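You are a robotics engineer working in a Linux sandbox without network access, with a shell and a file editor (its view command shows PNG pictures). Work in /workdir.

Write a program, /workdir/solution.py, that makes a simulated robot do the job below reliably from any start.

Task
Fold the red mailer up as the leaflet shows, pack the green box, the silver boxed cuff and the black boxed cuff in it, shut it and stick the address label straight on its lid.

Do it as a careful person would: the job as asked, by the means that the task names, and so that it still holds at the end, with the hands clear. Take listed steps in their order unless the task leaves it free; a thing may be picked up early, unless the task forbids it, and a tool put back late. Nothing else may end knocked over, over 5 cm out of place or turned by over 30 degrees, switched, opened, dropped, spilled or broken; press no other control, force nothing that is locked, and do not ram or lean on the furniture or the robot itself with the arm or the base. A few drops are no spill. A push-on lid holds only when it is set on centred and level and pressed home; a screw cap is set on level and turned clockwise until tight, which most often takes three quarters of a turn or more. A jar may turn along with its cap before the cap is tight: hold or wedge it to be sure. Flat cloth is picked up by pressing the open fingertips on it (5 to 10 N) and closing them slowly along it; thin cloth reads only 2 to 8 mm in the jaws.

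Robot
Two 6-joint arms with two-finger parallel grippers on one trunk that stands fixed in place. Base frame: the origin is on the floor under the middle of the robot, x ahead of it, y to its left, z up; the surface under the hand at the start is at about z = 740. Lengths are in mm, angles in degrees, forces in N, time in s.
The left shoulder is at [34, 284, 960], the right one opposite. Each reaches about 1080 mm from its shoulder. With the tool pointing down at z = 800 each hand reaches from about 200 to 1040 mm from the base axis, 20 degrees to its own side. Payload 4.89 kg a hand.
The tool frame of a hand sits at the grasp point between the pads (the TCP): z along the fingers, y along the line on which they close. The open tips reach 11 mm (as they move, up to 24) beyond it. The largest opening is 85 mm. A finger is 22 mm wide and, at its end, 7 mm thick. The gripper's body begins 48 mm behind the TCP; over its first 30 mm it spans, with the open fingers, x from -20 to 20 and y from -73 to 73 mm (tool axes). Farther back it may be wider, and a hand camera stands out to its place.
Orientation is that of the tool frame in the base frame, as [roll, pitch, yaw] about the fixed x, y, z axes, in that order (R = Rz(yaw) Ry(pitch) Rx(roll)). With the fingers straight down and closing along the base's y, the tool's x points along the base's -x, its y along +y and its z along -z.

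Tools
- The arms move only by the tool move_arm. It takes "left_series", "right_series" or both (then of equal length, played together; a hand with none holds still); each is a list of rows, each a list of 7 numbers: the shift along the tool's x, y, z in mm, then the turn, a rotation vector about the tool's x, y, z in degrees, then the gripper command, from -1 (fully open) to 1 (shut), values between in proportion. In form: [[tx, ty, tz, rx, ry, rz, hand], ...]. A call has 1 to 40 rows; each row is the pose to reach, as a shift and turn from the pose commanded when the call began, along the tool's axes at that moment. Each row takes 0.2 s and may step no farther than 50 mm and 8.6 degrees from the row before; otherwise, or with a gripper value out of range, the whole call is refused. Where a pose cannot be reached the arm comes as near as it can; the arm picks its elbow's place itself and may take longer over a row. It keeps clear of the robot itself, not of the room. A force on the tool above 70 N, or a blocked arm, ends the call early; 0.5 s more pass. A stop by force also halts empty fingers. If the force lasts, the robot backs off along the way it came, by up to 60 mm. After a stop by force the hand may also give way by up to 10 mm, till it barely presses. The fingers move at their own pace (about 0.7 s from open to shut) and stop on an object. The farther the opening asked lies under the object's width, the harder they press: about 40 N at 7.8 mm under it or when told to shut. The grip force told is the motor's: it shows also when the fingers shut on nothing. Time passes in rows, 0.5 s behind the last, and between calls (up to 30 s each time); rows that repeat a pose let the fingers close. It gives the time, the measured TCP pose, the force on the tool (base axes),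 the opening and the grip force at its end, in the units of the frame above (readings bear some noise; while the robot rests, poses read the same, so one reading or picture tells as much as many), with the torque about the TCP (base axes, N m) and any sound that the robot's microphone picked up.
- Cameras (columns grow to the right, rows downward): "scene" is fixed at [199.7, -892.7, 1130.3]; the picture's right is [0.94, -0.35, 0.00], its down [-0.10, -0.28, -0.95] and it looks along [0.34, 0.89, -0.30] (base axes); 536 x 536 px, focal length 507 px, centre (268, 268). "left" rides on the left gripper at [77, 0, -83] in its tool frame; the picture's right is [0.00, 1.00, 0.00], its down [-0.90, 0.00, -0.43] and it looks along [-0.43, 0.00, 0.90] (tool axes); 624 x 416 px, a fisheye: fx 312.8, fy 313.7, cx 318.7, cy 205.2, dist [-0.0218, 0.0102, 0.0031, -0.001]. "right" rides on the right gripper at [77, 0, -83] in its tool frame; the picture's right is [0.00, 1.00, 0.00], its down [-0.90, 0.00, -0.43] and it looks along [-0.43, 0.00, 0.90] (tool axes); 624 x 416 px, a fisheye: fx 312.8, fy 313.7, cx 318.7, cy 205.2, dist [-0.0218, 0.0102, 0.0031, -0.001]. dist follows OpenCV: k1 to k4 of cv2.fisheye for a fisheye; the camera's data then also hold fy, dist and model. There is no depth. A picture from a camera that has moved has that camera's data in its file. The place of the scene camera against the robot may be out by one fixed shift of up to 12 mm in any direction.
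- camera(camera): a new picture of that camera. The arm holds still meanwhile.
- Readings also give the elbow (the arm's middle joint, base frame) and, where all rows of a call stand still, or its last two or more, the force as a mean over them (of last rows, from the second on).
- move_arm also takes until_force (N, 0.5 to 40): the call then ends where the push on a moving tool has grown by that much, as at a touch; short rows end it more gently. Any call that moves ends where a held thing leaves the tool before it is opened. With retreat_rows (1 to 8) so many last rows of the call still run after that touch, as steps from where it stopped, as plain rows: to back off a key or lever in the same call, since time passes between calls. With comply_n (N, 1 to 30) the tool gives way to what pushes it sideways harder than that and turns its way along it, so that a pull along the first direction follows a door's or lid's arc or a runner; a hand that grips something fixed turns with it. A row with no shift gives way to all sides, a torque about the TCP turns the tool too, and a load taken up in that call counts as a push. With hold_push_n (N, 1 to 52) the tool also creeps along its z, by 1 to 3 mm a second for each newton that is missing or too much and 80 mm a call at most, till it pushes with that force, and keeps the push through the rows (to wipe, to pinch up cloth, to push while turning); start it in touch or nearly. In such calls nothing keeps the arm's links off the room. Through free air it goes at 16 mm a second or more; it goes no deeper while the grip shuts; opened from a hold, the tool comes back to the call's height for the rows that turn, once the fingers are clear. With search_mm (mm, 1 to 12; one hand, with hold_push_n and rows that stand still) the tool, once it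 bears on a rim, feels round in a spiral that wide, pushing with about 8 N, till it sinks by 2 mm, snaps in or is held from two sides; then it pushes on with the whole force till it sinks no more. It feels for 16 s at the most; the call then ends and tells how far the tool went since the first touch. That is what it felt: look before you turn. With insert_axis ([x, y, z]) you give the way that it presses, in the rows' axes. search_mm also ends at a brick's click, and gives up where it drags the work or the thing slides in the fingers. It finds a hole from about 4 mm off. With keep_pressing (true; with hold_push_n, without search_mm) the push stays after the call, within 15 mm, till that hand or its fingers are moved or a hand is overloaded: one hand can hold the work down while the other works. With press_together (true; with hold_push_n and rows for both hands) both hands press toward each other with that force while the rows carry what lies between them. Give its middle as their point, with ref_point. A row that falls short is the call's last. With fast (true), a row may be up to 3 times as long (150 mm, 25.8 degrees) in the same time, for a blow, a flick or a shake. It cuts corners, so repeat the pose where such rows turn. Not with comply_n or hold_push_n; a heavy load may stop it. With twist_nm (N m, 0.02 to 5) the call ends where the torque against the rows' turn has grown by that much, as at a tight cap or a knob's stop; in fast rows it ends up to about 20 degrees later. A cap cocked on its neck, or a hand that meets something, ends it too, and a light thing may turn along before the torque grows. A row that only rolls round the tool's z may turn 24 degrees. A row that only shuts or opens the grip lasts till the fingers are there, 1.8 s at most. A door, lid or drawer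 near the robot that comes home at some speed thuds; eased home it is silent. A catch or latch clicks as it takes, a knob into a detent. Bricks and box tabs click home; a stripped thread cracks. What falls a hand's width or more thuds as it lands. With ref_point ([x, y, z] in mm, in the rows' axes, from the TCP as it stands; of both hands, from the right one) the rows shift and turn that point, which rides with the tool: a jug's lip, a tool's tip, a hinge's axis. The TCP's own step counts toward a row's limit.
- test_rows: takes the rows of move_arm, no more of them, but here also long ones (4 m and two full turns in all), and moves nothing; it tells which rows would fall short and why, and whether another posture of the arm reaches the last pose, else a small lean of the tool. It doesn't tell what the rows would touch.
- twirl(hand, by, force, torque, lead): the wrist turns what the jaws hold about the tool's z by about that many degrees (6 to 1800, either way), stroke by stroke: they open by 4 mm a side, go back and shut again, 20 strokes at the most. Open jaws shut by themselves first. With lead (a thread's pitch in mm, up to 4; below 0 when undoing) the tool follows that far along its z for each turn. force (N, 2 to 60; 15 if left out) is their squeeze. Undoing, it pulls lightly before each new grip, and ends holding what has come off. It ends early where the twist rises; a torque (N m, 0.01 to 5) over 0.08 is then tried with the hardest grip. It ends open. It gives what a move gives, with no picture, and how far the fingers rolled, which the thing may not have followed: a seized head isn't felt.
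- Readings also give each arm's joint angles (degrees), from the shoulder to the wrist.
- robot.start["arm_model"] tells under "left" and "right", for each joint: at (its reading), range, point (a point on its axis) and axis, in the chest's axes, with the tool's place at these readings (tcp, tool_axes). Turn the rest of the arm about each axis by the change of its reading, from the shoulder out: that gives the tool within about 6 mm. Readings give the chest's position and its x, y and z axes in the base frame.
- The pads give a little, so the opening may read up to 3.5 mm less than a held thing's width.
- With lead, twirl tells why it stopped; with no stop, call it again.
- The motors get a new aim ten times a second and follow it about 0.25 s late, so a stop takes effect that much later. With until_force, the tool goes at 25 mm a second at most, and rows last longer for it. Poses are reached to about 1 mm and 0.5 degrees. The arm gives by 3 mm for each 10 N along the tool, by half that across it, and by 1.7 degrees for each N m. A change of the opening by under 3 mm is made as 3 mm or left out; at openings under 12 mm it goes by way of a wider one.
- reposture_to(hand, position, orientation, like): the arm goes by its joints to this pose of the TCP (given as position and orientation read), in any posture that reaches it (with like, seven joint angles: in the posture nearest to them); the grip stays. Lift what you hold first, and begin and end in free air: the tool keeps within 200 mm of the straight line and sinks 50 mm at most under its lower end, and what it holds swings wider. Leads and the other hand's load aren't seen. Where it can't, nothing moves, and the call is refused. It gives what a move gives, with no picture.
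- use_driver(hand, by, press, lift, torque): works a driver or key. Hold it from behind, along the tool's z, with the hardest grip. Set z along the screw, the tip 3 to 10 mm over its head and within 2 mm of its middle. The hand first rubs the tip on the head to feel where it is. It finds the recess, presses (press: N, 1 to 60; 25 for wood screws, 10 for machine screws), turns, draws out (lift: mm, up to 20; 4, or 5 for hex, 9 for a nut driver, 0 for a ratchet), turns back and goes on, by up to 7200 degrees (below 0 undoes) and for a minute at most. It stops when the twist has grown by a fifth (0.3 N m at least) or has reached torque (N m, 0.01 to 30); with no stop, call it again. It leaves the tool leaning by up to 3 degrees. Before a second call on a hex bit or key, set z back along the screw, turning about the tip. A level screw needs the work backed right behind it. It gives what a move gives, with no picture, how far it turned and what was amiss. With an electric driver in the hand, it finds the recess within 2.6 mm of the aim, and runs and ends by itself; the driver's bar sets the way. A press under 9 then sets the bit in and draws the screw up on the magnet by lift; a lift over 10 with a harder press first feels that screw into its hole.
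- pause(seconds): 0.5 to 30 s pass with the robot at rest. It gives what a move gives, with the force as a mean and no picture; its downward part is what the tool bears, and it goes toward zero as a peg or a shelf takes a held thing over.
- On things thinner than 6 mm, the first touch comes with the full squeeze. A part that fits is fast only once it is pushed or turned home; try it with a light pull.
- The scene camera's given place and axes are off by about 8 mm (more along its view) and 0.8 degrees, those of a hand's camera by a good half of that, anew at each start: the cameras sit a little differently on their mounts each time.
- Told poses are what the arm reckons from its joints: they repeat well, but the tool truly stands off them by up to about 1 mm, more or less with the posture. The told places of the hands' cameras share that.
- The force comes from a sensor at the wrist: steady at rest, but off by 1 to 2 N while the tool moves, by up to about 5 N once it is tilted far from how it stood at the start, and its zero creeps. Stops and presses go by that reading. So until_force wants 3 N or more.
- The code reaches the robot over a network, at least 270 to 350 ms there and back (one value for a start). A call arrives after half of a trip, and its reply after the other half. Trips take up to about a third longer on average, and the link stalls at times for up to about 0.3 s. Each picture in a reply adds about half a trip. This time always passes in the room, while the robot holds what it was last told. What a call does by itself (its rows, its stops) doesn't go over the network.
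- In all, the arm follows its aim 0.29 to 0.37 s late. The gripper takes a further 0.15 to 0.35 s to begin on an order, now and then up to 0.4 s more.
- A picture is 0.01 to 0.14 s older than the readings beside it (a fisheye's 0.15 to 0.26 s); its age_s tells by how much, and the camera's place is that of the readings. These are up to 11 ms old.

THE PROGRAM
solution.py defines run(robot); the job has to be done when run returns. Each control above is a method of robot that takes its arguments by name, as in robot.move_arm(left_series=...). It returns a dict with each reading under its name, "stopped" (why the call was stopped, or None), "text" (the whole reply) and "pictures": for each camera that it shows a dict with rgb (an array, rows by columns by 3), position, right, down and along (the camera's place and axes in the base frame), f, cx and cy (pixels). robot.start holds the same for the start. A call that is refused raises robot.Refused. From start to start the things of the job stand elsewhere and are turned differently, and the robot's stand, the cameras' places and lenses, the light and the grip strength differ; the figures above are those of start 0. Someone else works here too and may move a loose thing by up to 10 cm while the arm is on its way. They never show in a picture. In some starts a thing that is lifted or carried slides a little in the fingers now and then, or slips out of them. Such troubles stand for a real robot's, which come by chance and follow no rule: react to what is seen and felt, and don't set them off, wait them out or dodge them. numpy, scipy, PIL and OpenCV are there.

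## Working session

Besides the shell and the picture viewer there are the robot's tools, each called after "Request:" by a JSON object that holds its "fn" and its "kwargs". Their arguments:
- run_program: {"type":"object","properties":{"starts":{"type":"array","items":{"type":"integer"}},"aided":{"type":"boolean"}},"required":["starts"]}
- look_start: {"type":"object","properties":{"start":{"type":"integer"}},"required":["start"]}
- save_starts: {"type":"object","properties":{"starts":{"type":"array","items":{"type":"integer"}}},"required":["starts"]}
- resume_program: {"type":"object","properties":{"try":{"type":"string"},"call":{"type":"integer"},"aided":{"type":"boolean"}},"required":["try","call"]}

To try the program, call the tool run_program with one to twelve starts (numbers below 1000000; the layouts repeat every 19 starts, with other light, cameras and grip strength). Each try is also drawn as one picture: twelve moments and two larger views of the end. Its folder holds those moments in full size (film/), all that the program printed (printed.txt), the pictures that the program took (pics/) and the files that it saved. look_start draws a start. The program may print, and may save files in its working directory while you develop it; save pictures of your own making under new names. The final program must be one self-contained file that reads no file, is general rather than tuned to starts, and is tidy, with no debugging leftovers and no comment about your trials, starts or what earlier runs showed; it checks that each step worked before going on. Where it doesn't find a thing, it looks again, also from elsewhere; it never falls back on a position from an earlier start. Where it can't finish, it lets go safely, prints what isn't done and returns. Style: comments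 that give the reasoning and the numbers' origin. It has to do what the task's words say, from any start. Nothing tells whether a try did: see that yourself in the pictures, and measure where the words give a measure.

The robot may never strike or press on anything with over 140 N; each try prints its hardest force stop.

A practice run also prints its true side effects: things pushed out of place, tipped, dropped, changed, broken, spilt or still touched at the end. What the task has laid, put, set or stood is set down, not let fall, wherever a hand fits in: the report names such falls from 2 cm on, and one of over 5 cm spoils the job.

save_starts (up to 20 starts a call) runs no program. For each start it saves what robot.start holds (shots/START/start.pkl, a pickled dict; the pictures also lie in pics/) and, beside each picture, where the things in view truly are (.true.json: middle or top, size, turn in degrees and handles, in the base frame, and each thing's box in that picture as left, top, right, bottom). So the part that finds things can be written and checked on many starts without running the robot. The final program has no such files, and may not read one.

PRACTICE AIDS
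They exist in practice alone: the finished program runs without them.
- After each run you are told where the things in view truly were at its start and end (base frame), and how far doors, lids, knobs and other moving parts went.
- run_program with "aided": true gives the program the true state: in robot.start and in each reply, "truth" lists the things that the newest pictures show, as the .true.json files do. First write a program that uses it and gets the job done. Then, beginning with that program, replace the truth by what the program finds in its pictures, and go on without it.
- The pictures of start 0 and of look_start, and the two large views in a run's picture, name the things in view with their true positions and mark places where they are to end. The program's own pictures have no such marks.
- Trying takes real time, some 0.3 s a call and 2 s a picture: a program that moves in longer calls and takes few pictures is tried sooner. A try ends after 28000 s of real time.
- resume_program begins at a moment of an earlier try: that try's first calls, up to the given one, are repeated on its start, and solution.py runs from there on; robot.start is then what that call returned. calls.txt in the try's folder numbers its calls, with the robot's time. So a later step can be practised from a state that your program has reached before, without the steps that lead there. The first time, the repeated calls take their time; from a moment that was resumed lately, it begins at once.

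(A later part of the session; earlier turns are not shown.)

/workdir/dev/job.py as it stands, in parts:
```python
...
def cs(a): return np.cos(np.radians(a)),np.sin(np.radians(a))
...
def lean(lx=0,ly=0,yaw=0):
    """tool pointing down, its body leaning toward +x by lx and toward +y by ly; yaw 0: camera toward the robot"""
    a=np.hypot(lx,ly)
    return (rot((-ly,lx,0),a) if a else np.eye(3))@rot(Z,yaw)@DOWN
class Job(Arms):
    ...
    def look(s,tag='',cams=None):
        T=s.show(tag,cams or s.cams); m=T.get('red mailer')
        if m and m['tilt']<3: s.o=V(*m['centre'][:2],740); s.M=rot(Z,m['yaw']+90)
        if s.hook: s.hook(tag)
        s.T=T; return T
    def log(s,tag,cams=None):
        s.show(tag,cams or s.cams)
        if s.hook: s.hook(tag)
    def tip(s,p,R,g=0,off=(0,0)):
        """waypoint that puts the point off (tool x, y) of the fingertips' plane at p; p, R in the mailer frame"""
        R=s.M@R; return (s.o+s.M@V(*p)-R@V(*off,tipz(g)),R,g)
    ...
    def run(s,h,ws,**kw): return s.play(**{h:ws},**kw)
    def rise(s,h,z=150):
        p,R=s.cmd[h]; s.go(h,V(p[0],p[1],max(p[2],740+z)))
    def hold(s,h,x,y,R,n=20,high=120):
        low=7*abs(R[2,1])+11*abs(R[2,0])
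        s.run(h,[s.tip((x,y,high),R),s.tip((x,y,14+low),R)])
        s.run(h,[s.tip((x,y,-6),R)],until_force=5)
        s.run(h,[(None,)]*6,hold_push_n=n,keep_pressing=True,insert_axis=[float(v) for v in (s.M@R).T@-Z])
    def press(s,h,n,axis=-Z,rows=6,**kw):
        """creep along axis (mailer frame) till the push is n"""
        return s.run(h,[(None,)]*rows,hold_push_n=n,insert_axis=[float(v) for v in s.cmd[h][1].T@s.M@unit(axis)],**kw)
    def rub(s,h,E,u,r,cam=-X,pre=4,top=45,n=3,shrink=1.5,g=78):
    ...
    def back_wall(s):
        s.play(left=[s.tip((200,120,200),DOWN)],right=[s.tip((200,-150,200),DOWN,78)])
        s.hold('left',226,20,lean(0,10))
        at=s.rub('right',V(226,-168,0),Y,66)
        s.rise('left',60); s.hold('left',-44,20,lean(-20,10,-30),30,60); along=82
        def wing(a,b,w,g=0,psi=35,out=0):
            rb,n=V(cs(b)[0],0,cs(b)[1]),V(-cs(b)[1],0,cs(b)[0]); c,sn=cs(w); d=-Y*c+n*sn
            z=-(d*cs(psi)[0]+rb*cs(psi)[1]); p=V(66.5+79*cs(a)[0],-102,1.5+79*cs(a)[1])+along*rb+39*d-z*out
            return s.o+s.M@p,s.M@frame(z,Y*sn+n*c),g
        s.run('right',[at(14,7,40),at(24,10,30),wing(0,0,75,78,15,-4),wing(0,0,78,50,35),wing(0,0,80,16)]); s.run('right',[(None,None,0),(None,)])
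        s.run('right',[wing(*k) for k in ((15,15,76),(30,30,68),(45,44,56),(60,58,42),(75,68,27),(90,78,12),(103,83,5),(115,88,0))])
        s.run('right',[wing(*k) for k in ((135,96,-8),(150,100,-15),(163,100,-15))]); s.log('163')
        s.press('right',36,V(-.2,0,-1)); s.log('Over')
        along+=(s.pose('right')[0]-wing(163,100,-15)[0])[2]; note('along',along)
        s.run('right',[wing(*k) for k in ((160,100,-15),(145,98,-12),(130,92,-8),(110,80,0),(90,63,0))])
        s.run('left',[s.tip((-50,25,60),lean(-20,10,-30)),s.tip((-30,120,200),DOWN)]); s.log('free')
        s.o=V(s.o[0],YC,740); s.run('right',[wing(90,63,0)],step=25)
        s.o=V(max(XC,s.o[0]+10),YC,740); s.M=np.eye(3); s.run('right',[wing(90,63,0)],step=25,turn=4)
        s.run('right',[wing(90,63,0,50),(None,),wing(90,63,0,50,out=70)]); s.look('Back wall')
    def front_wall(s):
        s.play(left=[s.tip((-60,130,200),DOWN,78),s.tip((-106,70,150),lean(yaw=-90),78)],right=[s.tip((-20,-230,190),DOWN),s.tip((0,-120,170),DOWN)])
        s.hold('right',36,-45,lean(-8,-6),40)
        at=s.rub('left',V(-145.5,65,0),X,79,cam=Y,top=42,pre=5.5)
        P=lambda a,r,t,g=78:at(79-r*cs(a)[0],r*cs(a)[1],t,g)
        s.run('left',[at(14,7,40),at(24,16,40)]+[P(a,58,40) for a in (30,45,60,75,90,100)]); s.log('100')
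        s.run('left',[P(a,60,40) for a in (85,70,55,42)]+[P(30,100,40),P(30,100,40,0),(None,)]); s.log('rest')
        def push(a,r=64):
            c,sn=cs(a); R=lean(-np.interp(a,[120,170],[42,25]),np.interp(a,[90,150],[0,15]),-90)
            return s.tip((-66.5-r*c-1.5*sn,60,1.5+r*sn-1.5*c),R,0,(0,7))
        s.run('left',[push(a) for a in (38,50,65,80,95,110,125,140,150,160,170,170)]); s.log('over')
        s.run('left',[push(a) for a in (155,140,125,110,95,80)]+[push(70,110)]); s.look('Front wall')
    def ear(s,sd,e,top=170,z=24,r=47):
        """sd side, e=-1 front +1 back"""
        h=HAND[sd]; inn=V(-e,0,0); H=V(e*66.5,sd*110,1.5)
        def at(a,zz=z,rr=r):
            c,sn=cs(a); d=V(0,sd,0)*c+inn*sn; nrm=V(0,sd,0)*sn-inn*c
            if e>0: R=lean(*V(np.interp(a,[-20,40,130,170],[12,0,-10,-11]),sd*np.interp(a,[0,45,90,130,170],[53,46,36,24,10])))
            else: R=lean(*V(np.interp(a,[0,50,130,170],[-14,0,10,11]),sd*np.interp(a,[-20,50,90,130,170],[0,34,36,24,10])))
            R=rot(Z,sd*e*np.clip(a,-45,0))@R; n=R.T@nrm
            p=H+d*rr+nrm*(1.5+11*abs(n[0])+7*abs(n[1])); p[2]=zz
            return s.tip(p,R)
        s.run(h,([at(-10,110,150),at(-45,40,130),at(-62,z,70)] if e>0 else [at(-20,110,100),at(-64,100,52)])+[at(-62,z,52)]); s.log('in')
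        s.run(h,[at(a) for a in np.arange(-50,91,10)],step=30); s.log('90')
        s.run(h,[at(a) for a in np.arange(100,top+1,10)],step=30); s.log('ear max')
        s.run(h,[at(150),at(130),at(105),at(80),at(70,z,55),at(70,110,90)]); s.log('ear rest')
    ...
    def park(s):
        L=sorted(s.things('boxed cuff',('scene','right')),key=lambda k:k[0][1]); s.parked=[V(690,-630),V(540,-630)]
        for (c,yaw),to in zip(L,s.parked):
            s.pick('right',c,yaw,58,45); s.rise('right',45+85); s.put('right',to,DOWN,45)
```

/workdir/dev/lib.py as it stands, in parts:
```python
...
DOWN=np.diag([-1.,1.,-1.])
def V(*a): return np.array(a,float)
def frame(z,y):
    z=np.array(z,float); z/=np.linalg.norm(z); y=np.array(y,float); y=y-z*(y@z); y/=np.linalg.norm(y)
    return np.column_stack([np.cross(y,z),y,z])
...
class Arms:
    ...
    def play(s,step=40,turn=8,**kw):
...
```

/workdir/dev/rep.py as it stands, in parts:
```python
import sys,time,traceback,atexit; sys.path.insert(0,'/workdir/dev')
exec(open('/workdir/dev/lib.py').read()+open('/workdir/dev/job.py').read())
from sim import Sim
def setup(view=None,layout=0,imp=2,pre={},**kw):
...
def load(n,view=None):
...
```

Request:
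{"fn": "resume_program", "kwargs": {"try": "038_start0", "call": 76, "aided": true}}

```text
start 0: the program ran to its end; ended at 147 s after 18 calls; force stops 0; side effects: po mailer is still touched; picture: runs/039_start0/film.png
truly, at the start (base frame, mm): red mailer middle [531.0, -30.0, 741.0], turned -89.0 degrees; green box middle [397.0, 284.0, 751.0], turned -23.0 degrees; red mailer inside top [535.0, -30.0, 743.0], turned -89.0 degrees; boxed cuff middle [547.0, -377.0, 774.0], turned 65.0 degrees; boxed cuff middle [730.0, -280.0, 774.0], turned -57.0 degrees; address label middle [614.0, 282.0, 815.0], turned -61.0 degrees; red mailer right inner wall middle [537.0, -268.0, 741.0], turned to 0.0 degrees (shut 90.0, open 0.0); label feeder middle [643.0, 298.0, 777.0], turned -61.0 degrees; red mailer right wall top middle [536.0, -226.0, 741.0], turned to 0.0 degrees (shut 90.0, open 0.0); red mailer left back ear middle [632.0, 113.0, 741.0], turned to 0.0 degrees (shut 90.0, open 0.0); red mailer right outer wall middle [535.0, -183.0, 741.0], turned to -0.0 degrees (shut 90.0, open 0.0); red mailer left lid wing middle [738.0, 107.0, 741.0], turned to 0.0 degrees (shut 90.0, open 0.0); red mailer left wall top middle [526.0, 166.0, 741.0], turned to 0.0 degrees (shut 90.0, open 0.0); red mailer left inner wall middle [525.0, 208.0, 741.0], turned to 0.0 degrees (shut 90.0, open 0.0); red mailer right front ear middle [430.0, -173.0, 741.0], turned to -0.0 degrees (shut 90.0, open 0.0); red mailer left outer wall middle [527.0, 123.0, 741.0], turned to -0.0 degrees (shut 90.0, open 0.0)
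truly, at the end (base frame, mm): red mailer middle [542.0, -166.0, 741.0], turned -93.0 degrees; green box middle [397.0, 284.0, 751.0], turned -23.0 degrees; red mailer inside top [546.0, -166.0, 743.0], turned -93.0 degrees; boxed cuff middle [691.0, -630.0, 774.0], turned 0.0 degrees; boxed cuff middle [541.0, -631.0, 774.0], turned 0.0 degrees; red mailer back wall middle [615.0, -170.0, 781.0], turned to 80.3 degrees (shut 90.0, open 0.0); red mailer front wall middle [436.0, -160.0, 742.0], turned to 0.1 degrees (shut 90.0, open 0.0); red mailer left front ear middle [445.0, -21.0, 742.0], turned to 0.3 degrees (shut 90.0, open 0.0); red mailer right back ear middle [622.0, -306.0, 777.0], turned to -29.0 degrees (shut 90.0, open 0.0); red mailer right outer wall middle [534.0, -319.0, 742.0], turned to 0.0 degrees (shut 90.0, open 0.0); red mailer left outer wall middle [550.0, -13.0, 742.0], turned to 0.1 degrees (shut 90.0, open 0.0); red mailer lid middle [657.0, -172.0, 874.0], turned to -23.6 degrees (shut 90.0, open 0.0); red mailer right wall top middle [532.0, -361.0, 742.0], turned to 0.0 degrees (shut 90.0, open 0.0); red mailer right lid wing middle [651.0, -304.0, 873.0], turned to -1.5 degrees (shut 90.0, open 0.0); red mailer right front ear middle [430.0, -301.0, 742.0], turned to -0.0 degrees (shut 90.0, open 0.0); red mailer left wall top middle [552.0, 30.0, 742.0], turned to 0.0 degrees (shut 90.0, open 0.0)
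truly, parts that move: red mailer right inner wall turns from 90 (shut) to 0 (open) degrees: 0 at the start, 0 to 0 on the way, 0 at the end; red mailer right wall top turns from 90 (shut) to 0 (open) degrees: 0 at the start, 0 to 0 on the way, 0 at the end; red mailer left back ear turns from 90 (shut) to 0 (open) degrees: 0 at the start, -29.1 to 0 on the way, -29.1 at the end; red mailer right outer wall turns from 90 (shut) to 0 (open) degrees: -0 at the start, -0 to 0.1 on the way, 0 at the end; red mailer left lid wing turns from 90 (shut) to 0 (open) degrees: 0 at the start, 0 to 0 on the way, 0 at the end; red mailer left wall top turns from 90 (shut) to 0 (open) degrees: 0 at the start, 0 to 0 on the way, 0 at the end; red mailer left inner wall turns from 90 (shut) to 0 (open) degrees: 0 at the start, 0 to 0 on the way, 0 at the end; red mailer right front ear turns from 90 (shut) to 0 (open) degrees: -0 at the start, -0 to -0 on the way, -0 at the end
A1 133.2 | ([542.0, -166.0, 741.0], -93.0, 0) bw=80 l=-24 rbe=-29 rlw=-2 | F [-7.3  1.   0.4] [-3.5 -0.3 39. ]
A2 135.5 | ([542.0, -166.0, 741.0], -93.0, 0) bw=80 fw=1 l=-24 rbe=-29 rlw=-2 | F [-7.3  0.1 -0.1] [-3.5 -0.2 38.9]
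A4 137.1 | ([542.0, -166.0, 741.0], -93.0, 0) bw=80 fw=2 l=-24 rbe=-29 rlw=-2 | F [-6.9  1.9 -0.2] [-3.4 -0.3 38.9]
A7 138.8 | ([542.0, -166.0, 741.0], -93.0, 0) bw=80 fw=5 l=-24 rbe=-29 rlw=-2 | F [-5.9  1.7 -0.9] [-3.5 -0.3 39.3]
A10 140.9 | ([542.0, -166.0, 741.0], -93.0, 0) bw=80 fw=8 l=-24 rbe=-29 rlw=-2 | F [-8.4  2.9 -1.2] [-2.9 -0.2 39. ]
A15 142.8 | ([542.0, -166.0, 741.0], -93.0, 0) bw=80 l=-24 rbe=-29 rlw=-2 | F [-0.3 -0.8 -0.6] [-3.7 -0.3 39. ]
A20 144.5 | ([542.0, -166.0, 741.0], -93.0, 0) bw=80 l=-24 rbe=-29 rlw=-2 | F [-0.6 -0.7  0.4] [-3.4 -0.3 39. ]
A30 146.3 | ([542.0, -166.0, 741.0], -93.0, 0) bw=80 l=-24 rbe=-29 rlw=-2 | F [-0.2 -0.1 -0.1] [-3.1 -0.1 39.3]
```

```bash
cd /workdir; for r in 011 012 013 014 015; do d=$(ls -d runs/${r}_*|head -1); echo "== $d"; grep -m6 "fw=" $d/printed.txt | cut -c1-150; done; f=$(grep -l "fw=[2-9][0-9]" runs/0[01]*/printed.txt | head -1); echo $f; sed -n '/def run(robot/,$p' $(dirname $f)/solution.py | head -40; head -20 $f | cut -c1-160
```

```text
== runs/011_start0
== runs/012_start0
== runs/013_start0
== runs/014_start0
[-125.5  -30.1   43. ] lifted | ([533.0, -30.0, 741.0], -88.0, 0) fw=7 | F [ 2.2  3.  15.1] [-0.7  0.   0.4]
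let go | ([533.0, -30.0, 741.0], -88.0, 0) fw=7 | F [ 2.5  2.7 15.2] [ 0.3 -0.4  0.4]
45 | ([540.0, -30.0, 741.0], -89.0, 0) fw=41 | F [ 5.3  3.4 14.2] [-11.6  -2.5   5.4]
at 70 | ([540.0, -30.0, 741.0], -89.0, 0) fw=64 | F [ 5.4  3.4 13.7] [-9.1 -3.6 10.9]
   back 55 | ([540.0, -30.0, 741.0], -89.0, 0) fw=52 | F [ 5.5  3.5 14.1] [-7.4 -2.3  8.6]
   back 30 | ([540.0, -30.0, 741.0], -89.0, 0) fw=30 | F [ 5.4  3.6 16.2] [-11.7  -2.5   7.6]
== runs/015_start0
start | ([540.0, -30.0, 741.0], -89.0, 0) fw=109 | F [ 5.3  3.5 14.4] [ 3.6 -1.6 17.7]
up | ([540.0, -30.0, 741.0], -89.0, 0) fw=104 | F [ 5.2  3.4 14.5] [-1.3 -0.4 -1. ]
away | ([540.0, -30.0, 741.0], -89.0, 0) fw=58 | F [ 5.2  3.5 14.3] [ 1.1 -0.3 -0.1]
10 s | ([539.0, -30.0, 741.0], -89.0, 0) fw=58 | F [ 5.2  3.5 14.3] [ 1.1 -0.3 -0.1]
at 100 | ([539.0, -30.0, 741.0], -89.0, 0) fw=96 | F [ 4.5  3.  15.1] [-1.5 -1.4 -0.4]
   back 55 | ([539.0, -30.0, 741.0], -89.0, 0) fw=58 | F [ 4.5  3.  14.4] [ 1.8 -1.1 -0.9]
runs/010_start0/printed.txt
def run(robot):
    A=Arms(robot)
    M=rot(Z,1.5); o=V(531,-30,740)
    W=lambda x,y,z:o+M@V(x,y,z)
    y=-30
    R=M@rot(Z,90)@DOWN; cor=V(0,-7,tipz(0)); off=R@cor
    RL=M@rot(X,-25)@rot(Y,10)@rot(Z,-90)@DOWN
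    A.play(left=[(W(52,y+30,60),RL,0)],right=[(W(-165,y,60),R,0)]); robot.pause(seconds=1)
    r=A.go('left',W(52,y+30,10),until_force=5)
    r=A.play(left=[(None,)]*5,hold_push_n=25,keep_pressing=True,insert_axis=[float(v) for v in RL.T@-Z])
    C=lambda:M.T@(A.pose('right')[0]+A.pose('right')[1]@cor-o)
    for pre,spiral,roll,n,amax in ((5,1.5,0,6,25),(8,1.5,0,6,25),(6,1.5,30,6,25),(8,3,30,12,25),(6,4,0,4,25)):
        A.go('right',W(-160,y,40)-off,R)
        r=A.go('right',W(-155,y,-8)-off,until_force=3); z=C()[2]
        z+=.4; A.go('right',W(-150,y,z+.5)-off); A.go('right',W(-146,y,z)-off); x=-146
        while A.force('right')[0]>-pre and x<-130:
            x+=1; A.go('right',W(x,y,z)-off)
        print('==',pre,spiral,roll,n,'touch',x,C(),A.force('right'))
        ws=[]
        for k in range(1,n+1):
            u=k/n; t=np.radians(amax*u); rad=79-spiral*u; Rk=M@rot(Y,-roll*u)@rot(Z,90)@DOWN
            ws.append((W(x+79-rad*np.cos(t),y,z+rad*np.sin(t))-Rk@cor,Rk))
        A.play(right=ws); print(C(),end=' '); T=A.show('',('right',))
        a=T['front wall']['now']
        if a>15: break
    if a<15: return
    # push on with the tip under the wall, back off, and read the rest angle
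    for ang in (45,70,90,110,130):
        def at(a,rad=55):
            t=np.radians(a); Rk=M@rot(Y,-np.clip(90-a+0,0,30))@rot(Z,90)@DOWN if a<=90 else M@rot(Y,a-90)@rot(Z,90)@DOWN
            return (W(x+79-rad*np.cos(t)-1.5*np.sin(t),y,1.5+rad*np.sin(t)-1.5*np.cos(t))-Rk@cor,Rk)
        if ang==45: A.play(right=[at(30,73),at(38,68),at(45,65)],step=5)
        else: A.play(right=[at(b,65) for b in np.arange(cur,ang+1,5)],step=5)
        A.last=robot.pause(seconds=1); A.show(f'at {ang}',('right',))
        cur=ang
        for back in (15,30,45):
            if ang-back<25: break
            A.play(right=[at(b,65) for b in np.arange(cur,ang-back-1,-5)],step=5); cur=ang-back
            A.last=robot.pause(seconds=1); A.show(f'   back {cur}',('right',))
    robot.pause(seconds=20); A.show('later',('right',))
== 5 1.5 0 6 touch -141 [-143.1  -30.1   -0.4] [-6.5 -0.3  0.9]
[-135.5  -30.2   30.6]  | ([534.0, -30.0, 743.0], -88.0, 1) bw=1 fw=21 | F [-0.5  3.7 24.4] [-8.8 -2.2 -0.8]
at 45 | ([537.0, -30.0, 741.0], -88.0, 0) fw=5 | F [ 1.7  4.5 25.4] [ 0.9 -0.8 -1. ]
   back 30 | ([537.0, -30.0, 741.0], -88.0, 0) fw=5 | F [ 1.8  4.5 25.2] [ 1.3 -0.8 -0.4]
at 70 | ([537.0, -30.0, 741.0], -88.0, 0) fw=5 | F [ 1.6  4.1 25.4] [ 0.5 -0.6 -0.8]
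   back 55 | ([537.0, -30.0, 741.0], -88.0, 0) fw=5 | F [ 1.9  4.3 25.3] [ 1.3 -1.  -0.7]
   back 40 | ([536.0, -30.0, 741.0], -88.0, 0) fw=5 | F [ 1.7  4.2 25.3] [ 1.7 -1.1 -0.3]
   back 25 | ([536.0, -30.0, 741.0], -88.0, 0) fw=5 | F [ 1.9  4.2 25.6] [ 1.3 -0.8 -0.6]
at 90 | ([536.0, -30.0, 741.0], -88.0, 0) fw=5 | F [ 1.6  3.8 25.4] [ 0.  -0.5  0.1]
   back 75 | ([536.0, -30.0, 741.0], -88.0, 0) fw=5 | F [ 1.7  3.9 25.3] [ 1.6 -0.4 -0.1]
   back 60 | ([536.0, -30.0, 741.0], -88.0, 0) fw=5 | F [ 1.6  3.8 25.4] [ 1.7 -0.7 -0.5]
   back 45 | ([536.0, -30.0, 741.0], -88.0, 0) fw=5 | F [ 1.7  3.9 25.2] [ 1.4 -1.2 -0.3]
at 110 | ([536.0, -30.0, 741.0], -88.0, 0) fw=5 | F [ 1.5  3.4 25.4] [-0.8  1.1  1.4]
   back 95 | ([536.0, -30.0, 741.0], -88.0, 0) fw=5 | F [ 1.5  3.7 25.5] [ 0.5 -0.4  0.4]
   back 80 | ([536.0, -30.0, 741.0], -88.0, 0) fw=5 | F [ 1.5  3.4 25.3] [ 0.7 -0.7 -0.8]
   back 65 | ([536.0, -30.0, 741.0], -88.0, 0) fw=5 | F [ 1.4  3.6 25.2] [ 1.2 -0.8 -0.4]
at 130 | ([536.0, -30.0, 741.0], -88.0, 0) fw=5 | F [ 7.6  2.  26.2] [-11.1   1.2  16.4]
   back 115 | ([536.0, -30.0, 741.0], -88.0, 0) fw=5 | F [ 0.5  4.8 26.2] [-0.1  1.2  1.2]
   back 100 | ([536.0, -30.0, 741.0], -88.0, 0) fw=5 | F [ 0.5  4.5 26.3] [0.  0.1 0.3]
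   back 85 | ([536.0, -30.0, 741.0], -88.0, 0) fw=5 | F [ 0.3  4.5 26.3] [ 0.1 -0.5 -0.1]
```

```bash
cd /workdir; python - <<'E'
s=open('dev/job.py').read()
a=s.index("    def front_wall"); b=s.index("    def ear(")
s=s[:a]+'''    def front_wall(s):
        def push(a,r=64):
            c,sn=cs(a); R=lean(-np.interp(a,[120,170],[42,25]),np.interp(a,[90,150],[0,15]),-90)
            return s.tip((-66.5-r*c-1.5*sn,60,1.5+r*sn-1.5*c),R,0,(0,7))
        RL=lean(-42,0,-90); under=lambda x,z:s.tip((x,60,z),RL)
        lid=lambda x,z:s.tip((x,-45,z),lean(-8,-6))
        s.rise('right',170); s.rise('left',170)
        s.play(left=[s.tip((-100,130,200),DOWN),s.tip((-150,70,150),lean(-20,0,-90)),under(-190,60),under(-190,10)],right=[s.tip((20,-230,190),DOWN),s.tip((20,-120,180),DOWN),lid(50,165)])
        s.run('right',[lid(110,165),lid(175,140)],step=20); s.log('Rocked')
        s.run('left',[under(-135,9)],step=20)
        s.run('right',[lid(110,165),lid(60,165),lid(36,150)],step=20); s.log('Rests')
        s.hold('right',36,-45,lean(-8,-6),35,60); s.log('Held')
        edge=lambda a:under(-66.5-79*cs(a)[0]+24*cs(48)[0]-12*cs(42)[0],79*cs(a)[1]-24*cs(48)[1]-12*cs(42)[1])
        s.run('left',[edge(30),edge(40),edge(50)]+[push(a,62) for a in (62,75,90,105,120,135,150,160)]); s.log('160')
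        s.press('left',32,V(.25,0,-1)); s.log('Over')
        s.run('left',[push(a) for a in (155,140,125,110,95,80)]+[push(70,110)]); s.look('Front wall')
'''+s[b:]
s=s.replace("along=82","along=68").replace("s.press('right',36,V(-.2,0,-1))","s.press('right',33,V(-.2,0,-1),10)")
open('dev/job.py','w').write(s)
E
cat > tmp/t.py <<'E'
exec(open('/workdir/dev/rep.py').read())
S,J=setup(dict(az=-100,el=15,at=(0,0,80),fov=620),layout=6,imp=4,pre=dict(at=(500,-170),bw=90,l=-27,lbe=-43,rbe=-43))
J.front_wall()
E
rm -f log.txt; python tmp/t.py
```

```text
Rocked 10.203999999999784 | ([506.8, -169.4, 768.6], -90.1, 13) bw=79 lbe=-41 l=-31 rbe=-40 | F [ 0. -0. -0.] [-0.   0.1  0.7]
       [('right pad-1/lid', 0.6)]
Rests 13.6039999999979 | ([504.9, -169.5, 756.3], -90.1, 7) bw=79 lbe=-40 l=-31 rbe=-39 | F [-0.1  0.  -0.3] [-0.  0. -0.]
       [('left back1/front wall', 0.3)]
Held 17.851999999998835 | ([504.5, -169.4, 741.4], -90.2, 0) bw=83 fw=21 lbe=-39 l=-29 rbe=-39 | F [-1.6 -0.2 -0.6] [ 1.4  0.8 35.1]
       [('left back1/front wall', 2.7)]
       [('floor/left front ear', 90.8), ('floor/right front ear', 90.8), ('left pad1/front wall', 13.1), ('left pad-1/front wall', 13.4), ('left front ear/left outer wall', 5.9), ('right front ear/right outer wall', 5.9)]
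Over 22.252000000004212 | ([506.7, -168.9, 741.5], -91.1, 0) bw=82 fw=153 lbe=-38 lfe=-18 l=-28 rbe=-39 rfe=-18 | F [-11.8   0.3  29.3] [ 1.9 -0.1 35. ]
       [('floor/left front ear', 102.1), ('floor/right front ear', 102.1), ('left pad1/front wall', 14.5), ('left pad-1/front wall', 16.9), ('left front ear/left outer wall', 3.8), ('right front ear/right outer wall', 3.7)]
Front wall 24.35200000000678 | ([508.0, -168.7, 741.6], -91.8, 0) bw=82 fw=82 lbe=-38 lfe=-7 low=1 l=-27 rbe=-39 rfe=-7 | F [-0.  0.  0.] [ 1.   0.1 35.1]
   notes []
```

View /workdir/tmp/a.png

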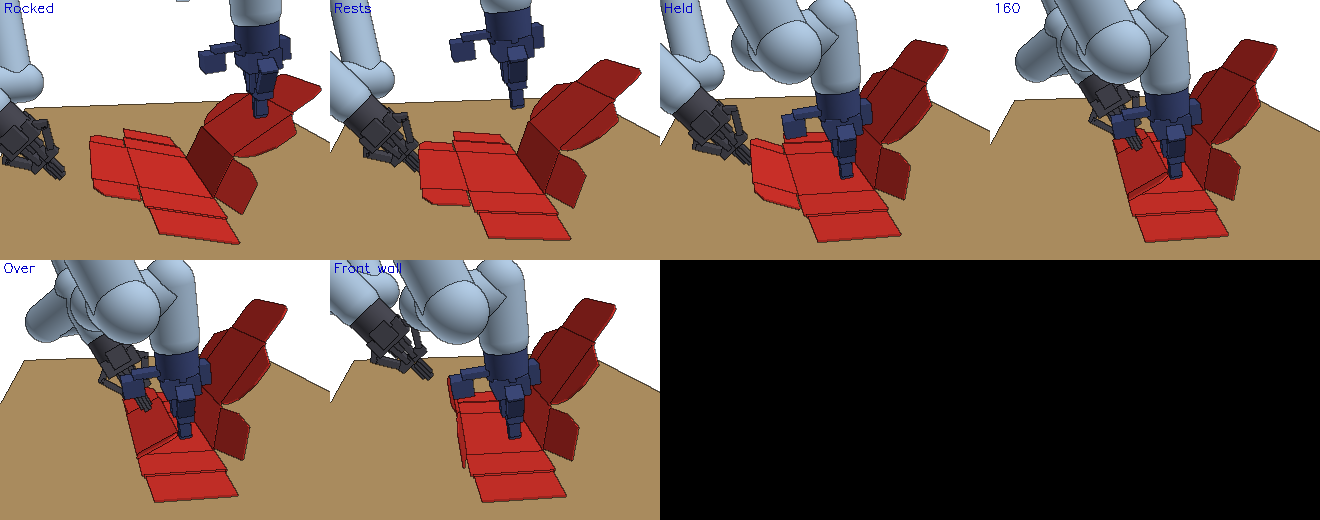

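```bash
cd /workdir; sed -i "s/s.press('left',32,V(.25,0,-1))/s.press('left',35,V(.1,0,-1),8)/" dev/job.py; cat dev/lib.py dev/job.py tmp/e0.py > /dev/null 2>&1; cat > tmp/e.py <<'E'
def run(robot,J=None):
    J=J or Job(robot); J.look('start',('scene','left','right')); J.park(); J.cams=('scene','left','right')
    J.back_wall(); J.front_wall()
E
cat dev/lib.py dev/job.py tmp/e.py > solution.py
```

```text
(no output)
```

Request:
{"fn": "run_program", "kwargs": {"starts": [0,9], "aided": true}}

```text
start 0: the program ran to its end; ended at 145 s after 92 calls; force stops 0; side effects: po mailer is still touched; picture: runs/040_start0/film.png
truly, at the start (base frame, mm): red mailer middle [531.0, -30.0, 741.0], turned -89.0 degrees; green box middle [397.0, 284.0, 751.0], turned -23.0 degrees; red mailer inside top [535.0, -30.0, 743.0], turned -89.0 degrees; boxed cuff middle [547.0, -377.0, 774.0], turned 65.0 degrees; boxed cuff middle [730.0, -280.0, 774.0], turned -57.0 degrees; address label middle [614.0, 282.0, 815.0], turned -61.0 degrees; red mailer right inner wall middle [537.0, -268.0, 741.0], turned to 0.0 degrees (shut 90.0, open 0.0); label feeder middle [643.0, 298.0, 777.0], turned -61.0 degrees; red mailer right wall top middle [536.0, -226.0, 741.0], turned to 0.0 degrees (shut 90.0, open 0.0); red mailer left back ear middle [632.0, 113.0, 741.0], turned to 0.0 degrees (shut 90.0, open 0.0); red mailer right outer wall middle [535.0, -183.0, 741.0], turned to -0.0 degrees (shut 90.0, open 0.0); red mailer left lid wing middle [738.0, 107.0, 741.0], turned to 0.0 degrees (shut 90.0, open 0.0); red mailer left wall top middle [526.0, 166.0, 741.0], turned to 0.0 degrees (shut 90.0, open 0.0); red mailer left inner wall middle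 [525.0, 208.0, 741.0], turned to 0.0 degrees (shut 90.0, open 0.0); red mailer right front ear middle [430.0, -173.0, 741.0], turned to -0.0 degrees (shut 90.0, open 0.0); red mailer left outer wall middle [527.0, 123.0, 741.0], turned to -0.0 degrees (shut 90.0, open 0.0)
truly, at the end (base frame, mm): red mailer middle [550.0, -170.0, 741.0], turned -89.0 degrees; green box middle [397.0, 284.0, 751.0], turned -23.0 degrees; red mailer inside top [554.0, -170.0, 743.0], turned -89.0 degrees; boxed cuff middle [691.0, -631.0, 774.0], turned 0.0 degrees; boxed cuff middle [541.0, -631.0, 774.0], turned 0.0 degrees; red mailer back wall middle [621.0, -169.0, 781.0], turned to 83.1 degrees (shut 90.0, open 0.0); red mailer right back ear middle [639.0, -304.0, 777.0], turned to -33.2 degrees (shut 90.0, open 0.0); red mailer right outer wall middle [551.0, -323.0, 742.0], turned to 0.2 degrees (shut 90.0, open 0.0); red mailer left front ear middle [443.0, -31.0, 742.0], turned to 0.0 degrees (shut 90.0, open 0.0); red mailer front wall middle [444.0, -171.0, 742.0], turned to 1.2 degrees (shut 90.0, open 0.0); red mailer lid middle [668.0, -169.0, 870.0], turned to -33.3 degrees (shut 90.0, open 0.0); red mailer right wall top middle [552.0, -366.0, 742.0], turned to -0.0 degrees (shut 90.0, open 0.0); red mailer right front ear middle [447.0, -311.0, 743.0], turned to 1.3 degrees (shut 90.0, open 0.0); red mailer right lid wing middle [670.0, -301.0, 869.0], turned to -1.1 degrees (shut 90.0, open 0.0); red mailer left back ear middle [638.0, -35.0, 777.0], turned to -37.5 degrees (shut 90.0, open 0.0); red mailer left outer wall middle [548.0, -17.0, 742.0], turned to 0.0 degrees (shut 90.0, open 0.0)
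truly, parts that move: red mailer right inner wall turns from 90 (shut) to 0 (open) degrees: 0 at the start, 0 to 0 on the way, -0 at the end; red mailer right wall top turns from 90 (shut) to 0 (open) degrees: 0 at the start, 0 to 0 on the way, -0 at the end; red mailer left back ear turns from 90 (shut) to 0 (open) degrees: 0 at the start, -42.3 to 0 on the way, -37.5 at the end; red mailer right outer wall turns from 90 (shut) to 0 (open) degrees: -0 at the start, -0 to 1.5 on the way, 0.2 at the end; red mailer left lid wing turns from 90 (shut) to 0 (open) degrees: 0 at the start, 0 to 0 on the way, 0 at the end; red mailer left wall top turns from 90 (shut) to 0 (open) degrees: 0 at the start, 0 to 0 on the way, 0 at the end; red mailer left inner wall turns from 90 (shut) to 0 (open) degrees: 0 at the start, 0 to 0 on the way, -0 at the end; red mailer right front ear turns from 90 (shut) to 0 (open) degrees: -0 at the start, -0 to 1.3 on the way, 1.3 at the end
Over 88.1 | ([532.0, -31.0, 741.0], -89.0, 0) bw=162 fw=1 l=-60 rbe=-79 rlw=-14 | F [-3.8  1.2 29.2] [ 3.3 -2.6 33.3]
Back wall 102.3 | ([540.0, -165.0, 741.0], -91.0, 0) l=-27 rbe=-42 rlw=-1 tf=-1 | F [-0.4 -0.3 -0.1] [1.6 1.3 2.8]
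Rocked 116.2 | ([550.0, -170.0, 747.0], -89.0, 1) bw=70 fw=1 lbe=-38 l=-36 rbe=-34 rfe=1 rlw=-1 tf=-1 | F [-0.5 -0.6  0.6] [ 0.6 -0.3  0.9]
Rests 122.2 | ([549.0, -170.0, 744.0], -89.0, 1) bw=75 fw=1 l=-35 rbe=-33 rlw=-1 tf=-1 | F [ 0.5 -0.5  0.1] [ 0.9 -0.7  0.1]
Held 129.7 | ([550.0, -170.0, 741.0], -89.0, 0) bw=83 fw=1 lbe=-38 l=-33 rbe=-33 rfe=1 rlw=-1 | F [ 0.4 -0.1  0.3] [-6.1 -1.8 34.9]
Over 138.3 | ([550.0, -170.0, 741.0], -89.0, 0) bw=83 fw=1 lbe=-38 l=-33 rbe=-33 rfe=1 | F [-8.7  6.8 33.1] [-4.4 -1.9 33.4]
Front wall 143.2 | ([550.0, -170.0, 741.0], -89.0, 0) bw=83 fw=1 lbe=-38 l=-33 rbe=-33 rfe=1 rlw=-1 | F [0.  0.3 0.3] [-5.7 -1.5 34.7]

start 9: the program ran to its end; ended at 136 s after 93 calls; force stops 0; side effects: po mailer is still touched; picture: runs/040_start9/film.png
truly, at the start (base frame, mm): red mailer middle [384.0, -27.0, 741.0], turned -95.0 degrees; green box middle [304.0, 323.0, 751.0], turned -159.0 degrees; red mailer inside top [388.0, -28.0, 743.0], turned -95.0 degrees; boxed cuff middle [571.0, -386.0, 774.0], turned 15.0 degrees; boxed cuff middle [318.0, -380.0, 774.0], turned -151.0 degrees; address label middle [547.0, 261.0, 815.0], turned -72.0 degrees; label feeder middle [579.0, 270.0, 777.0], turned -72.0 degrees; red mailer left back ear middle [501.0, 103.0, 741.0], turned to 0.0 degrees (shut 90.0, open 0.0); red mailer left lid wing middle [606.0, 85.0, 741.0], turned to 0.0 degrees (shut 90.0, open 0.0); red mailer left inner wall middle [405.0, 210.0, 741.0], turned to 0.0 degrees (shut 90.0, open 0.0); red mailer left wall top middle [402.0, 168.0, 741.0], turned to 0.0 degrees (shut 90.0, open 0.0); red mailer left outer wall middle [398.0, 125.0, 741.0], turned to -0.0 degrees (shut 90.0, open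 0.0); red mailer lid middle [593.0, -47.0, 741.0], turned to -0.0 degrees (shut 90.0, open 0.0); red mailer back wall middle [490.0, -37.0, 741.0], turned to -0.0 degrees (shut 90.0, open 0.0); red mailer right lid wing middle [582.0, -178.0, 741.0], turned to 0.0 degrees (shut 90.0, open 0.0); red mailer tuck flap middle [694.0, -56.0, 741.0], turned to -0.0 degrees (shut 90.0, open 0.0)
truly, at the end (base frame, mm): red mailer middle [484.0, -168.0, 741.0], turned -91.0 degrees; green box middle [304.0, 323.0, 751.0], turned -159.0 degrees; red mailer inside top [488.0, -168.0, 743.0], turned -91.0 degrees; boxed cuff middle [690.0, -630.0, 774.0], turned 0.0 degrees; boxed cuff middle [539.0, -631.0, 774.0], turned -180.0 degrees; address label middle [547.0, 261.0, 815.0], turned -72.0 degrees; red mailer back wall middle [556.0, -169.0, 781.0], turned to 82.4 degrees (shut 90.0, open 0.0); red mailer right back ear middle [567.0, -307.0, 778.0], turned to -25.4 degrees (shut 90.0, open 0.0); red mailer right outer wall middle [482.0, -321.0, 742.0], turned to 0.2 degrees (shut 90.0, open 0.0); red mailer front wall middle [379.0, -166.0, 742.0], turned to 0.3 degrees (shut 90.0, open 0.0); red mailer left front ear middle [382.0, -26.0, 742.0], turned to -0.0 degrees (shut 90.0, open 0.0); red mailer lid middle [599.0, -170.0, 873.0], turned to -28.2 degrees (shut 90.0, open 0.0); red mailer right wall top middle [481.0, -364.0, 742.0], turned to -0.0 degrees (shut 90.0, open 0.0); red mailer right front ear middle [378.0, -307.0, 742.0], turned to 0.9 degrees (shut 90.0, open 0.0); red mailer right lid wing middle [596.0, -302.0, 874.0], turned to 3.5 degrees (shut 90.0, open 0.0); red mailer left back ear middle [574.0, -34.0, 777.0], turned to -33.0 degrees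 (shut 90.0, open 0.0)
truly, parts that move: red mailer left back ear turns from 90 (shut) to 0 (open) degrees: 0 at the start, -42.1 to 0 on the way, -33 at the end; red mailer left lid wing turns from 90 (shut) to 0 (open) degrees: 0 at the start, 0 to 0 on the way, 0 at the end; red mailer left inner wall turns from 90 (shut) to 0 (open) degrees: 0 at the start, -0.1 to 0 on the way, -0.1 at the end; red mailer left wall top turns from 90 (shut) to 0 (open) degrees: 0 at the start, -0.1 to 0 on the way, -0.1 at the end; red mailer left outer wall turns from 90 (shut) to 0 (open) degrees: -0 at the start, -0.1 to 0.5 on the way, 0.1 at the end; red mailer lid turns from 90 (shut) to 0 (open) degrees: -0 at the start, -58.8 to -0 on the way, -28.2 at the end; red mailer back wall turns from 90 (shut) to 0 (open) degrees: -0 at the start, -0 to 162.2 on the way, 82.4 at the end; red mailer right lid wing turns from 90 (shut) to 0 (open) degrees: 0 at the start, -12.9 to 78.9 on the way, 3.5 at the end
Over 82.5 | ([385.0, -27.0, 741.0], -95.0, 0) bw=162 fw=1 l=-59 rbe=-79 rlw=-12 | F [-6.3  2.9 29.8] [ 5.3 -1.8 25.2]
Back wall 96.2 | ([472.0, -167.0, 743.0], -90.0, 1) bw=74 l=-24 rbe=-22 rlw=4 | F [-0.1  0.1 -0.9] [-1.1 -0.8 -1.1]
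Rocked 108.8 | ([473.0, -167.0, 754.0], -90.0, 5) bw=69 fw=1 l=-28 rbe=-21 rfe=1 rlw=4 | F [-1.3 -0.4  1.9] [-1.  -0.4 -0.8]
Rests 114.5 | ([482.0, -168.0, 754.0], -90.0, 5) bw=69 fw=1 l=-28 rbe=-21 rfe=1 rlw=4 | F [-1.9  0.5  1.1] [-0.5 -0.4 -0.6]
Held 121.5 | ([484.0, -168.0, 741.0], -91.0, 0) bw=82 lbe=-33 l=-28 rbe=-25 rfe=1 rlw=4 | F [-2.  -0.2  1.2] [-7.7 -1.9 35.5]
Over 129.8 | ([484.0, -168.0, 741.0], -91.0, 0) bw=82 lbe=-33 l=-28 rbe=-25 rfe=1 | F [-8.9  2.8 34. ] [-6.4 -2.2 34.3]
Front wall 134.6 | ([484.0, -168.0, 741.0], -91.0, 0) bw=82 lbe=-33 l=-28 rbe=-25 rfe=1 rlw=4 | F [-2.  -0.1  1. ] [-7.4 -2.  35.6]
```

```bash
cd /workdir; python - <<'E'
s=open('dev/job.py').read()
a=s.index("    def front_wall"); b=s.index("    def ear(")
s=s[:a]+'''    def front_wall(s):
        s.rise('right',190); s.rise('left',150)
        s.play(left=[s.tip((-100,140,150),DOWN,78)],right=[s.tip((-20,-230,190),DOWN),s.tip((-105,-30,130),lean(0,-10))])
        s.hold('right',-105,-20,lean(0,-10))
        at=s.rub('left',V(-100,170,0),-Y,60)
        s.rise('right',60); s.hold('right',36,-45,lean(-8,-6),35,60)
        def ear(a,w,g=0,psi=40,out=0):
            rb,n=V(-cs(a)[0],0,cs(a)[1]),V(cs(a)[1],0,cs(a)[0]); c,sn=cs(w); d=Y*c+n*sn
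            z=-(d*cs(psi)[0]+rb*cs(psi)[1]); p=V(-66.5,110,1.5)+52*rb+39*d-z*out
            return s.o+s.M@p,s.M@frame(z,Y*sn-n*c),g
        s.run('left',[at(14,7,40),at(24,10,30),ear(0,75,78,15,-2),ear(0,78,50),ear(0,80,16)]); s.run('left',[(None,None,0),(None,)]); s.log('Pinched')
        s.run('left',[ear(*k) for k in ((15,78),(30,72),(45,62),(60,50),(75,38),(90,28),(100,22),(100,22))]); s.log('Raised')
        s.run('left',[ear(*k) for k in ((85,5),(80,-15),(80,-15),(68,-5))]); s.run('left',[ear(68,-5,50),(None,),ear(68,-5,50,out=70)]); s.log('Rests')
        def push(a,r=64):
            c,sn=cs(a); R=lean(-np.interp(a,[120,170],[42,25]),np.interp(a,[90,150],[0,15]),-90)
            return s.tip((-66.5-r*c-1.5*sn,60,1.5+r*sn-1.5*c),R,0,(0,7))
        s.run('left',[s.tip((-170,150,100),lean(-35,20,-90)),push(25,120),push(25,70)]+[push(a,62) for a in (38,50,65,80,95,110,125,140,150,160)]); s.log('160')
        s.press('left',35,V(.1,0,-1),8); s.log('Over')
        s.run('left',[push(a) for a in (155,140,125,110,95,80)]+[push(70,110)]); s.look('Front wall')
'''+s[b:]
open('dev/job.py','w').write(s)
E
cat > tmp/t.py <<'E'
exec(open('/workdir/dev/rep.py').read())
S,J=setup(dict(az=150,el=25,at=(0,0,80),fov=620),layout=6,imp=4,pre=dict(at=(500,-170),bw=90,l=-27,lbe=-43,rbe=-43))
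J.front_wall()
E
rm -f log.txt; python tmp/t.py;  grep -n " 102.3 s" runs/040_start0/calls.txt; grep -n " 96.2 s" runs/040_start9/calls.txt
```

```text
       [('right pad-1/front wall', 20.0), ('left pad1/left front ear', 7.3)]
Pinched 28.736000000012137 | ([500.3, -171.0, 741.5], -90.3, 0) bw=83 lbe=-43 lfe=80 l=-26 rbe=-42 | F [ 1.5 -1.2 -0.1] [ 0.2  1.9 35. ]
       [('left pad1/left front ear', 17.8), ('left pad-1/left front ear', 34.9)]
Raised 33.23600000001324 | ([500.3, -170.3, 741.8], -90.4, 0) bw=83 fw=99 lbe=-42 lfe=21 low=-1 lwt=1 l=-26 rbe=-41 row=1 | F [-1.2 -0.2  3.4] [ 0.7  0.4 35. ]
       [('left front ear/left outer wall', 18.0), ('left pad1/left front ear', 31.5), ('left pad-1/left front ear', 41.9)]
Rests 37.036000000004385 | ([499.9, -170.8, 741.5], -90.0, 0) bw=82 fw=48 lbe=-41 lfe=15 low=1 lwt=1 l=-25 rbe=-40 | F [-0.  0.  0.] [ 0.6  0.1 35.4]
       [('floor/left front ear', 99.3), ('floor/right front ear', 91.6), ('left pad1/front wall', 14.1), ('left pad-1/front wall', 14.8), ('left front ear/left outer wall', 20.0), ('right front ear/right outer wall', 5.5)]
   notes [('left unreachable', 409.9)]
Over 47.03599999998108 | ([504.3, -169.6, 741.5], -92.0, 0) bw=82 fw=153 lbe=-40 lfe=-12 lwt=3 l=-23 rbe=-40 rfe=-22 | F [-12.4   0.5  32.9] [ 2.  -0.1 35. ]
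       [('floor/left front ear', 118.7), ('floor/right front ear', 109.4), ('left pad1/front wall', 14.6), ('left pad-1/front wall', 20.3), ('left front ear/left outer wall', 17.5), ('right front ear/right outer wall', 1.5)]
   notes [('left unreachable', 403.0)]
Front wall 49.135999999976185 | ([505.9, -169.3, 741.6], -92.8, 0) bw=82 fw=83 lbe=-40 lfe=12 low=1 lwt=3 l=-23 rbe=-40 rfe=-7 | F [-0.  0.  0.] [ 1.1  0.1 35.1]
   notes [('left unreachable', 401.3)]
   notes []
59:59 102.3 s move_arm
60:60 96.2 s move_arm
```

View /workdir/tmp/a.png

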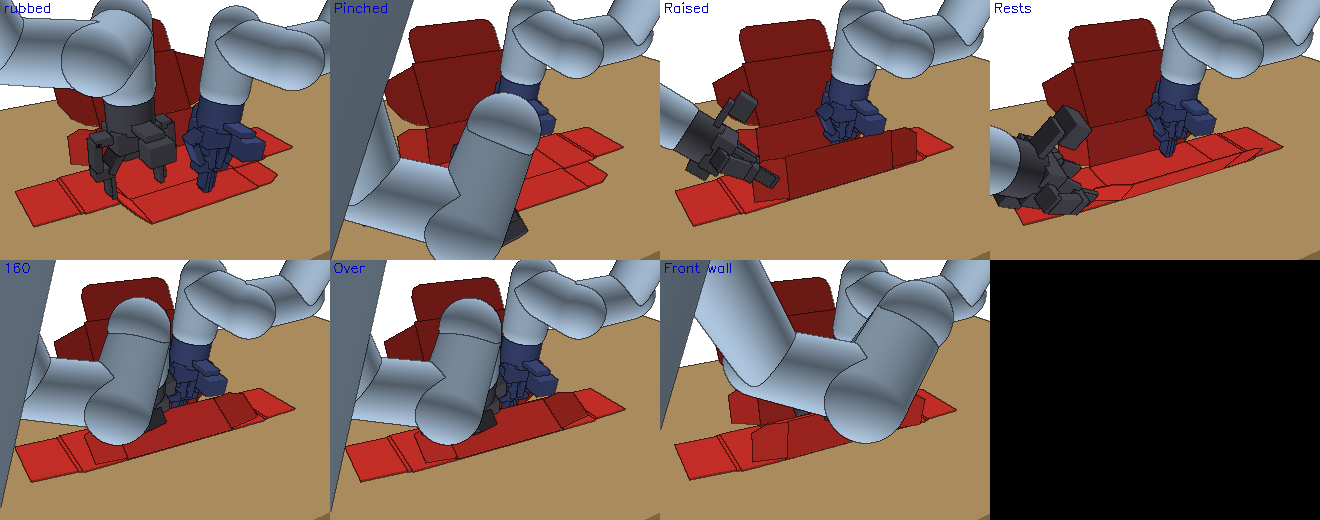

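```bash
cd /workdir; cat dev/kin.py; python - <<'E'
import pickle
st=pickle.load(open('shots/0/start.pkl','rb'))
for h in('left','right'):
    print(h,[(j['at'],j['range']) for j in st['arm_model'][h]['joints']] if 'joints' in st['arm_model'][h] else st['arm_model'][h])
E
```

```text
import numpy as np
from scipy.spatial.transform import Rotation as Rot
class Kin:
    """FK/IK of one arm from start['arm_model'] (mm, degrees)."""
    def __init__(s,start,h):
        m=start['arm_model'][h]; k=[0,1,3,4,5,6]
        C=np.array(start['chest axes']).T; c=np.array(start['chest position'])
        s.at=np.array(m['at'])[k]; s.range=np.array(m['range'])[k]
        s.pt=np.array(m['point'])[k]@C.T+c; s.ax=np.array(m['axis'])[k]@C.T; s.ax/=np.linalg.norm(s.ax,axis=1)[:,None]
        s.tcp=C@m['tcp']+c; s.R=C@np.array(m['tool_axes']).T
    def fk(s,q):
        R=np.eye(3); t=np.zeros(3); P=[]; A=[]
        Rs=Rot.from_rotvec(s.ax*np.radians(q-s.at)[:,None]).as_matrix()
        for p,a,Ri in zip(s.pt,s.ax,Rs):
            P.append(R@p+t); A.append(R@a); t=t+R@(p-Ri@p); R=R@Ri
        return R@s.tcp+t,R@s.R,np.array(P),np.array(A)
    def ik(s,p,R,q):
        q=np.array(q,float)
        for _ in range(40):
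            p0,R0,P,A=s.fk(q); e=np.r_[p-p0,200*Rot.from_matrix(R@R0.T).as_rotvec()]
            if np.abs(e).max()<.05: break
            J=np.vstack([np.cross(A,p0-P).T,200*A.T])
            d=np.degrees(J.T@np.linalg.solve(J@J.T+4*np.eye(6),e)); d*=min(1,15/np.abs(d).max())
            q=np.clip(q+d,*s.range.T)
        return q,np.abs(e).max()
    def capsules(s,q):
        p,R,P,A=s.fk(q); u=(P[1]-P[0]); u/=np.linalg.norm(u); z=R[:,2]
        C=P[5]-z*100; v=C-P[4]; v/=np.linalg.norm(v); w=P[4]-P[3]; w/=np.linalg.norm(w)
        return [(P[1],P[2]+u*131,55),(P[2]+u*131,P[2],58),(P[2],P[3],40),(P[3]-w*20,P[4],42),(P[4]-v*20,C,42),(C-z*15,C+z*75,42)]
left {'at': [10.78, 21.4, 0.0, 84.79, 106.18, 89.99, 10.81], 'range': [[-170.0, 170.0], [-95.0, 112.0], [0.0, 0.0], [2.0, 164.0], [-66.0, 273.0], [-170.0, 170.0], [-175.0, 175.0]], 'point': [[60.0, 420.0, 0.0], [34.2, 284.4, 0.0], [34.2, 284.4, 0.0], [211.0, 384.1, 395.7], [580.8, 313.7, 286.4], [557.1, 188.9, 286.4], [655.3, 170.2, 186.3]], 'axis': [[0.0, 0.0, -1.0], [0.1871, 0.9823, 0.0], [0.0, 0.0, 0.0], [0.1871, 0.9823, 0.0], [-0.1871, -0.9823, 0.0], [0.9824, -0.1871, -0.0003], [0.0003, 0.0002, 1.0]], 'slides': [False, False, False, False, False, False, False], 'tcp': [655.2, 170.2, 44.3], 'tool_axes': [[-1.0, -0.0005, 0.0003], [-0.0005, 1.0, -0.0002], [-0.0003, -0.0002, -1.0]]}
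right {'at': [-1.2, -1.71, 0.0, 113.48, 111.72, 89.96, -1.21], 'range': [[-170.0, 170.0], [-95.0, 112.0], [0.0, 0.0], [2.0, 164.0], [-66.0, 273.0], [-170.0, 170.0], [-175.0, 175.0]], 'point': [[60.0, -420.0, 0.0], [62.9, -282.0, 0.0], [62.9, -282.0, 0.0], [47.5, -412.7, 424.8], [411.4, -420.4, 279.4], [414.1, -293.4, 279.4], [514.0, -295.4, 179.3]], 'axis': [[0.0, 0.0, 1.0], [0.021, 0.9998, 0.0], [0.0, 0.0, 0.0], [0.021, 0.9998, 0.0], [-0.021, -0.9998, 0.0], [-0.9998, 0.021, 0.0009], [-0.0009, 0.0007, -1.0]], 'slides': [False, False, False, False, False, False, False], 'tcp': [513.8, -295.3, 37.3], 'tool_axes': [[-1.0, -0.0002, 0.0009], [-0.0002, 1.0, 0.0007], [-0.0009, 0.0007, -1.0]]}
```

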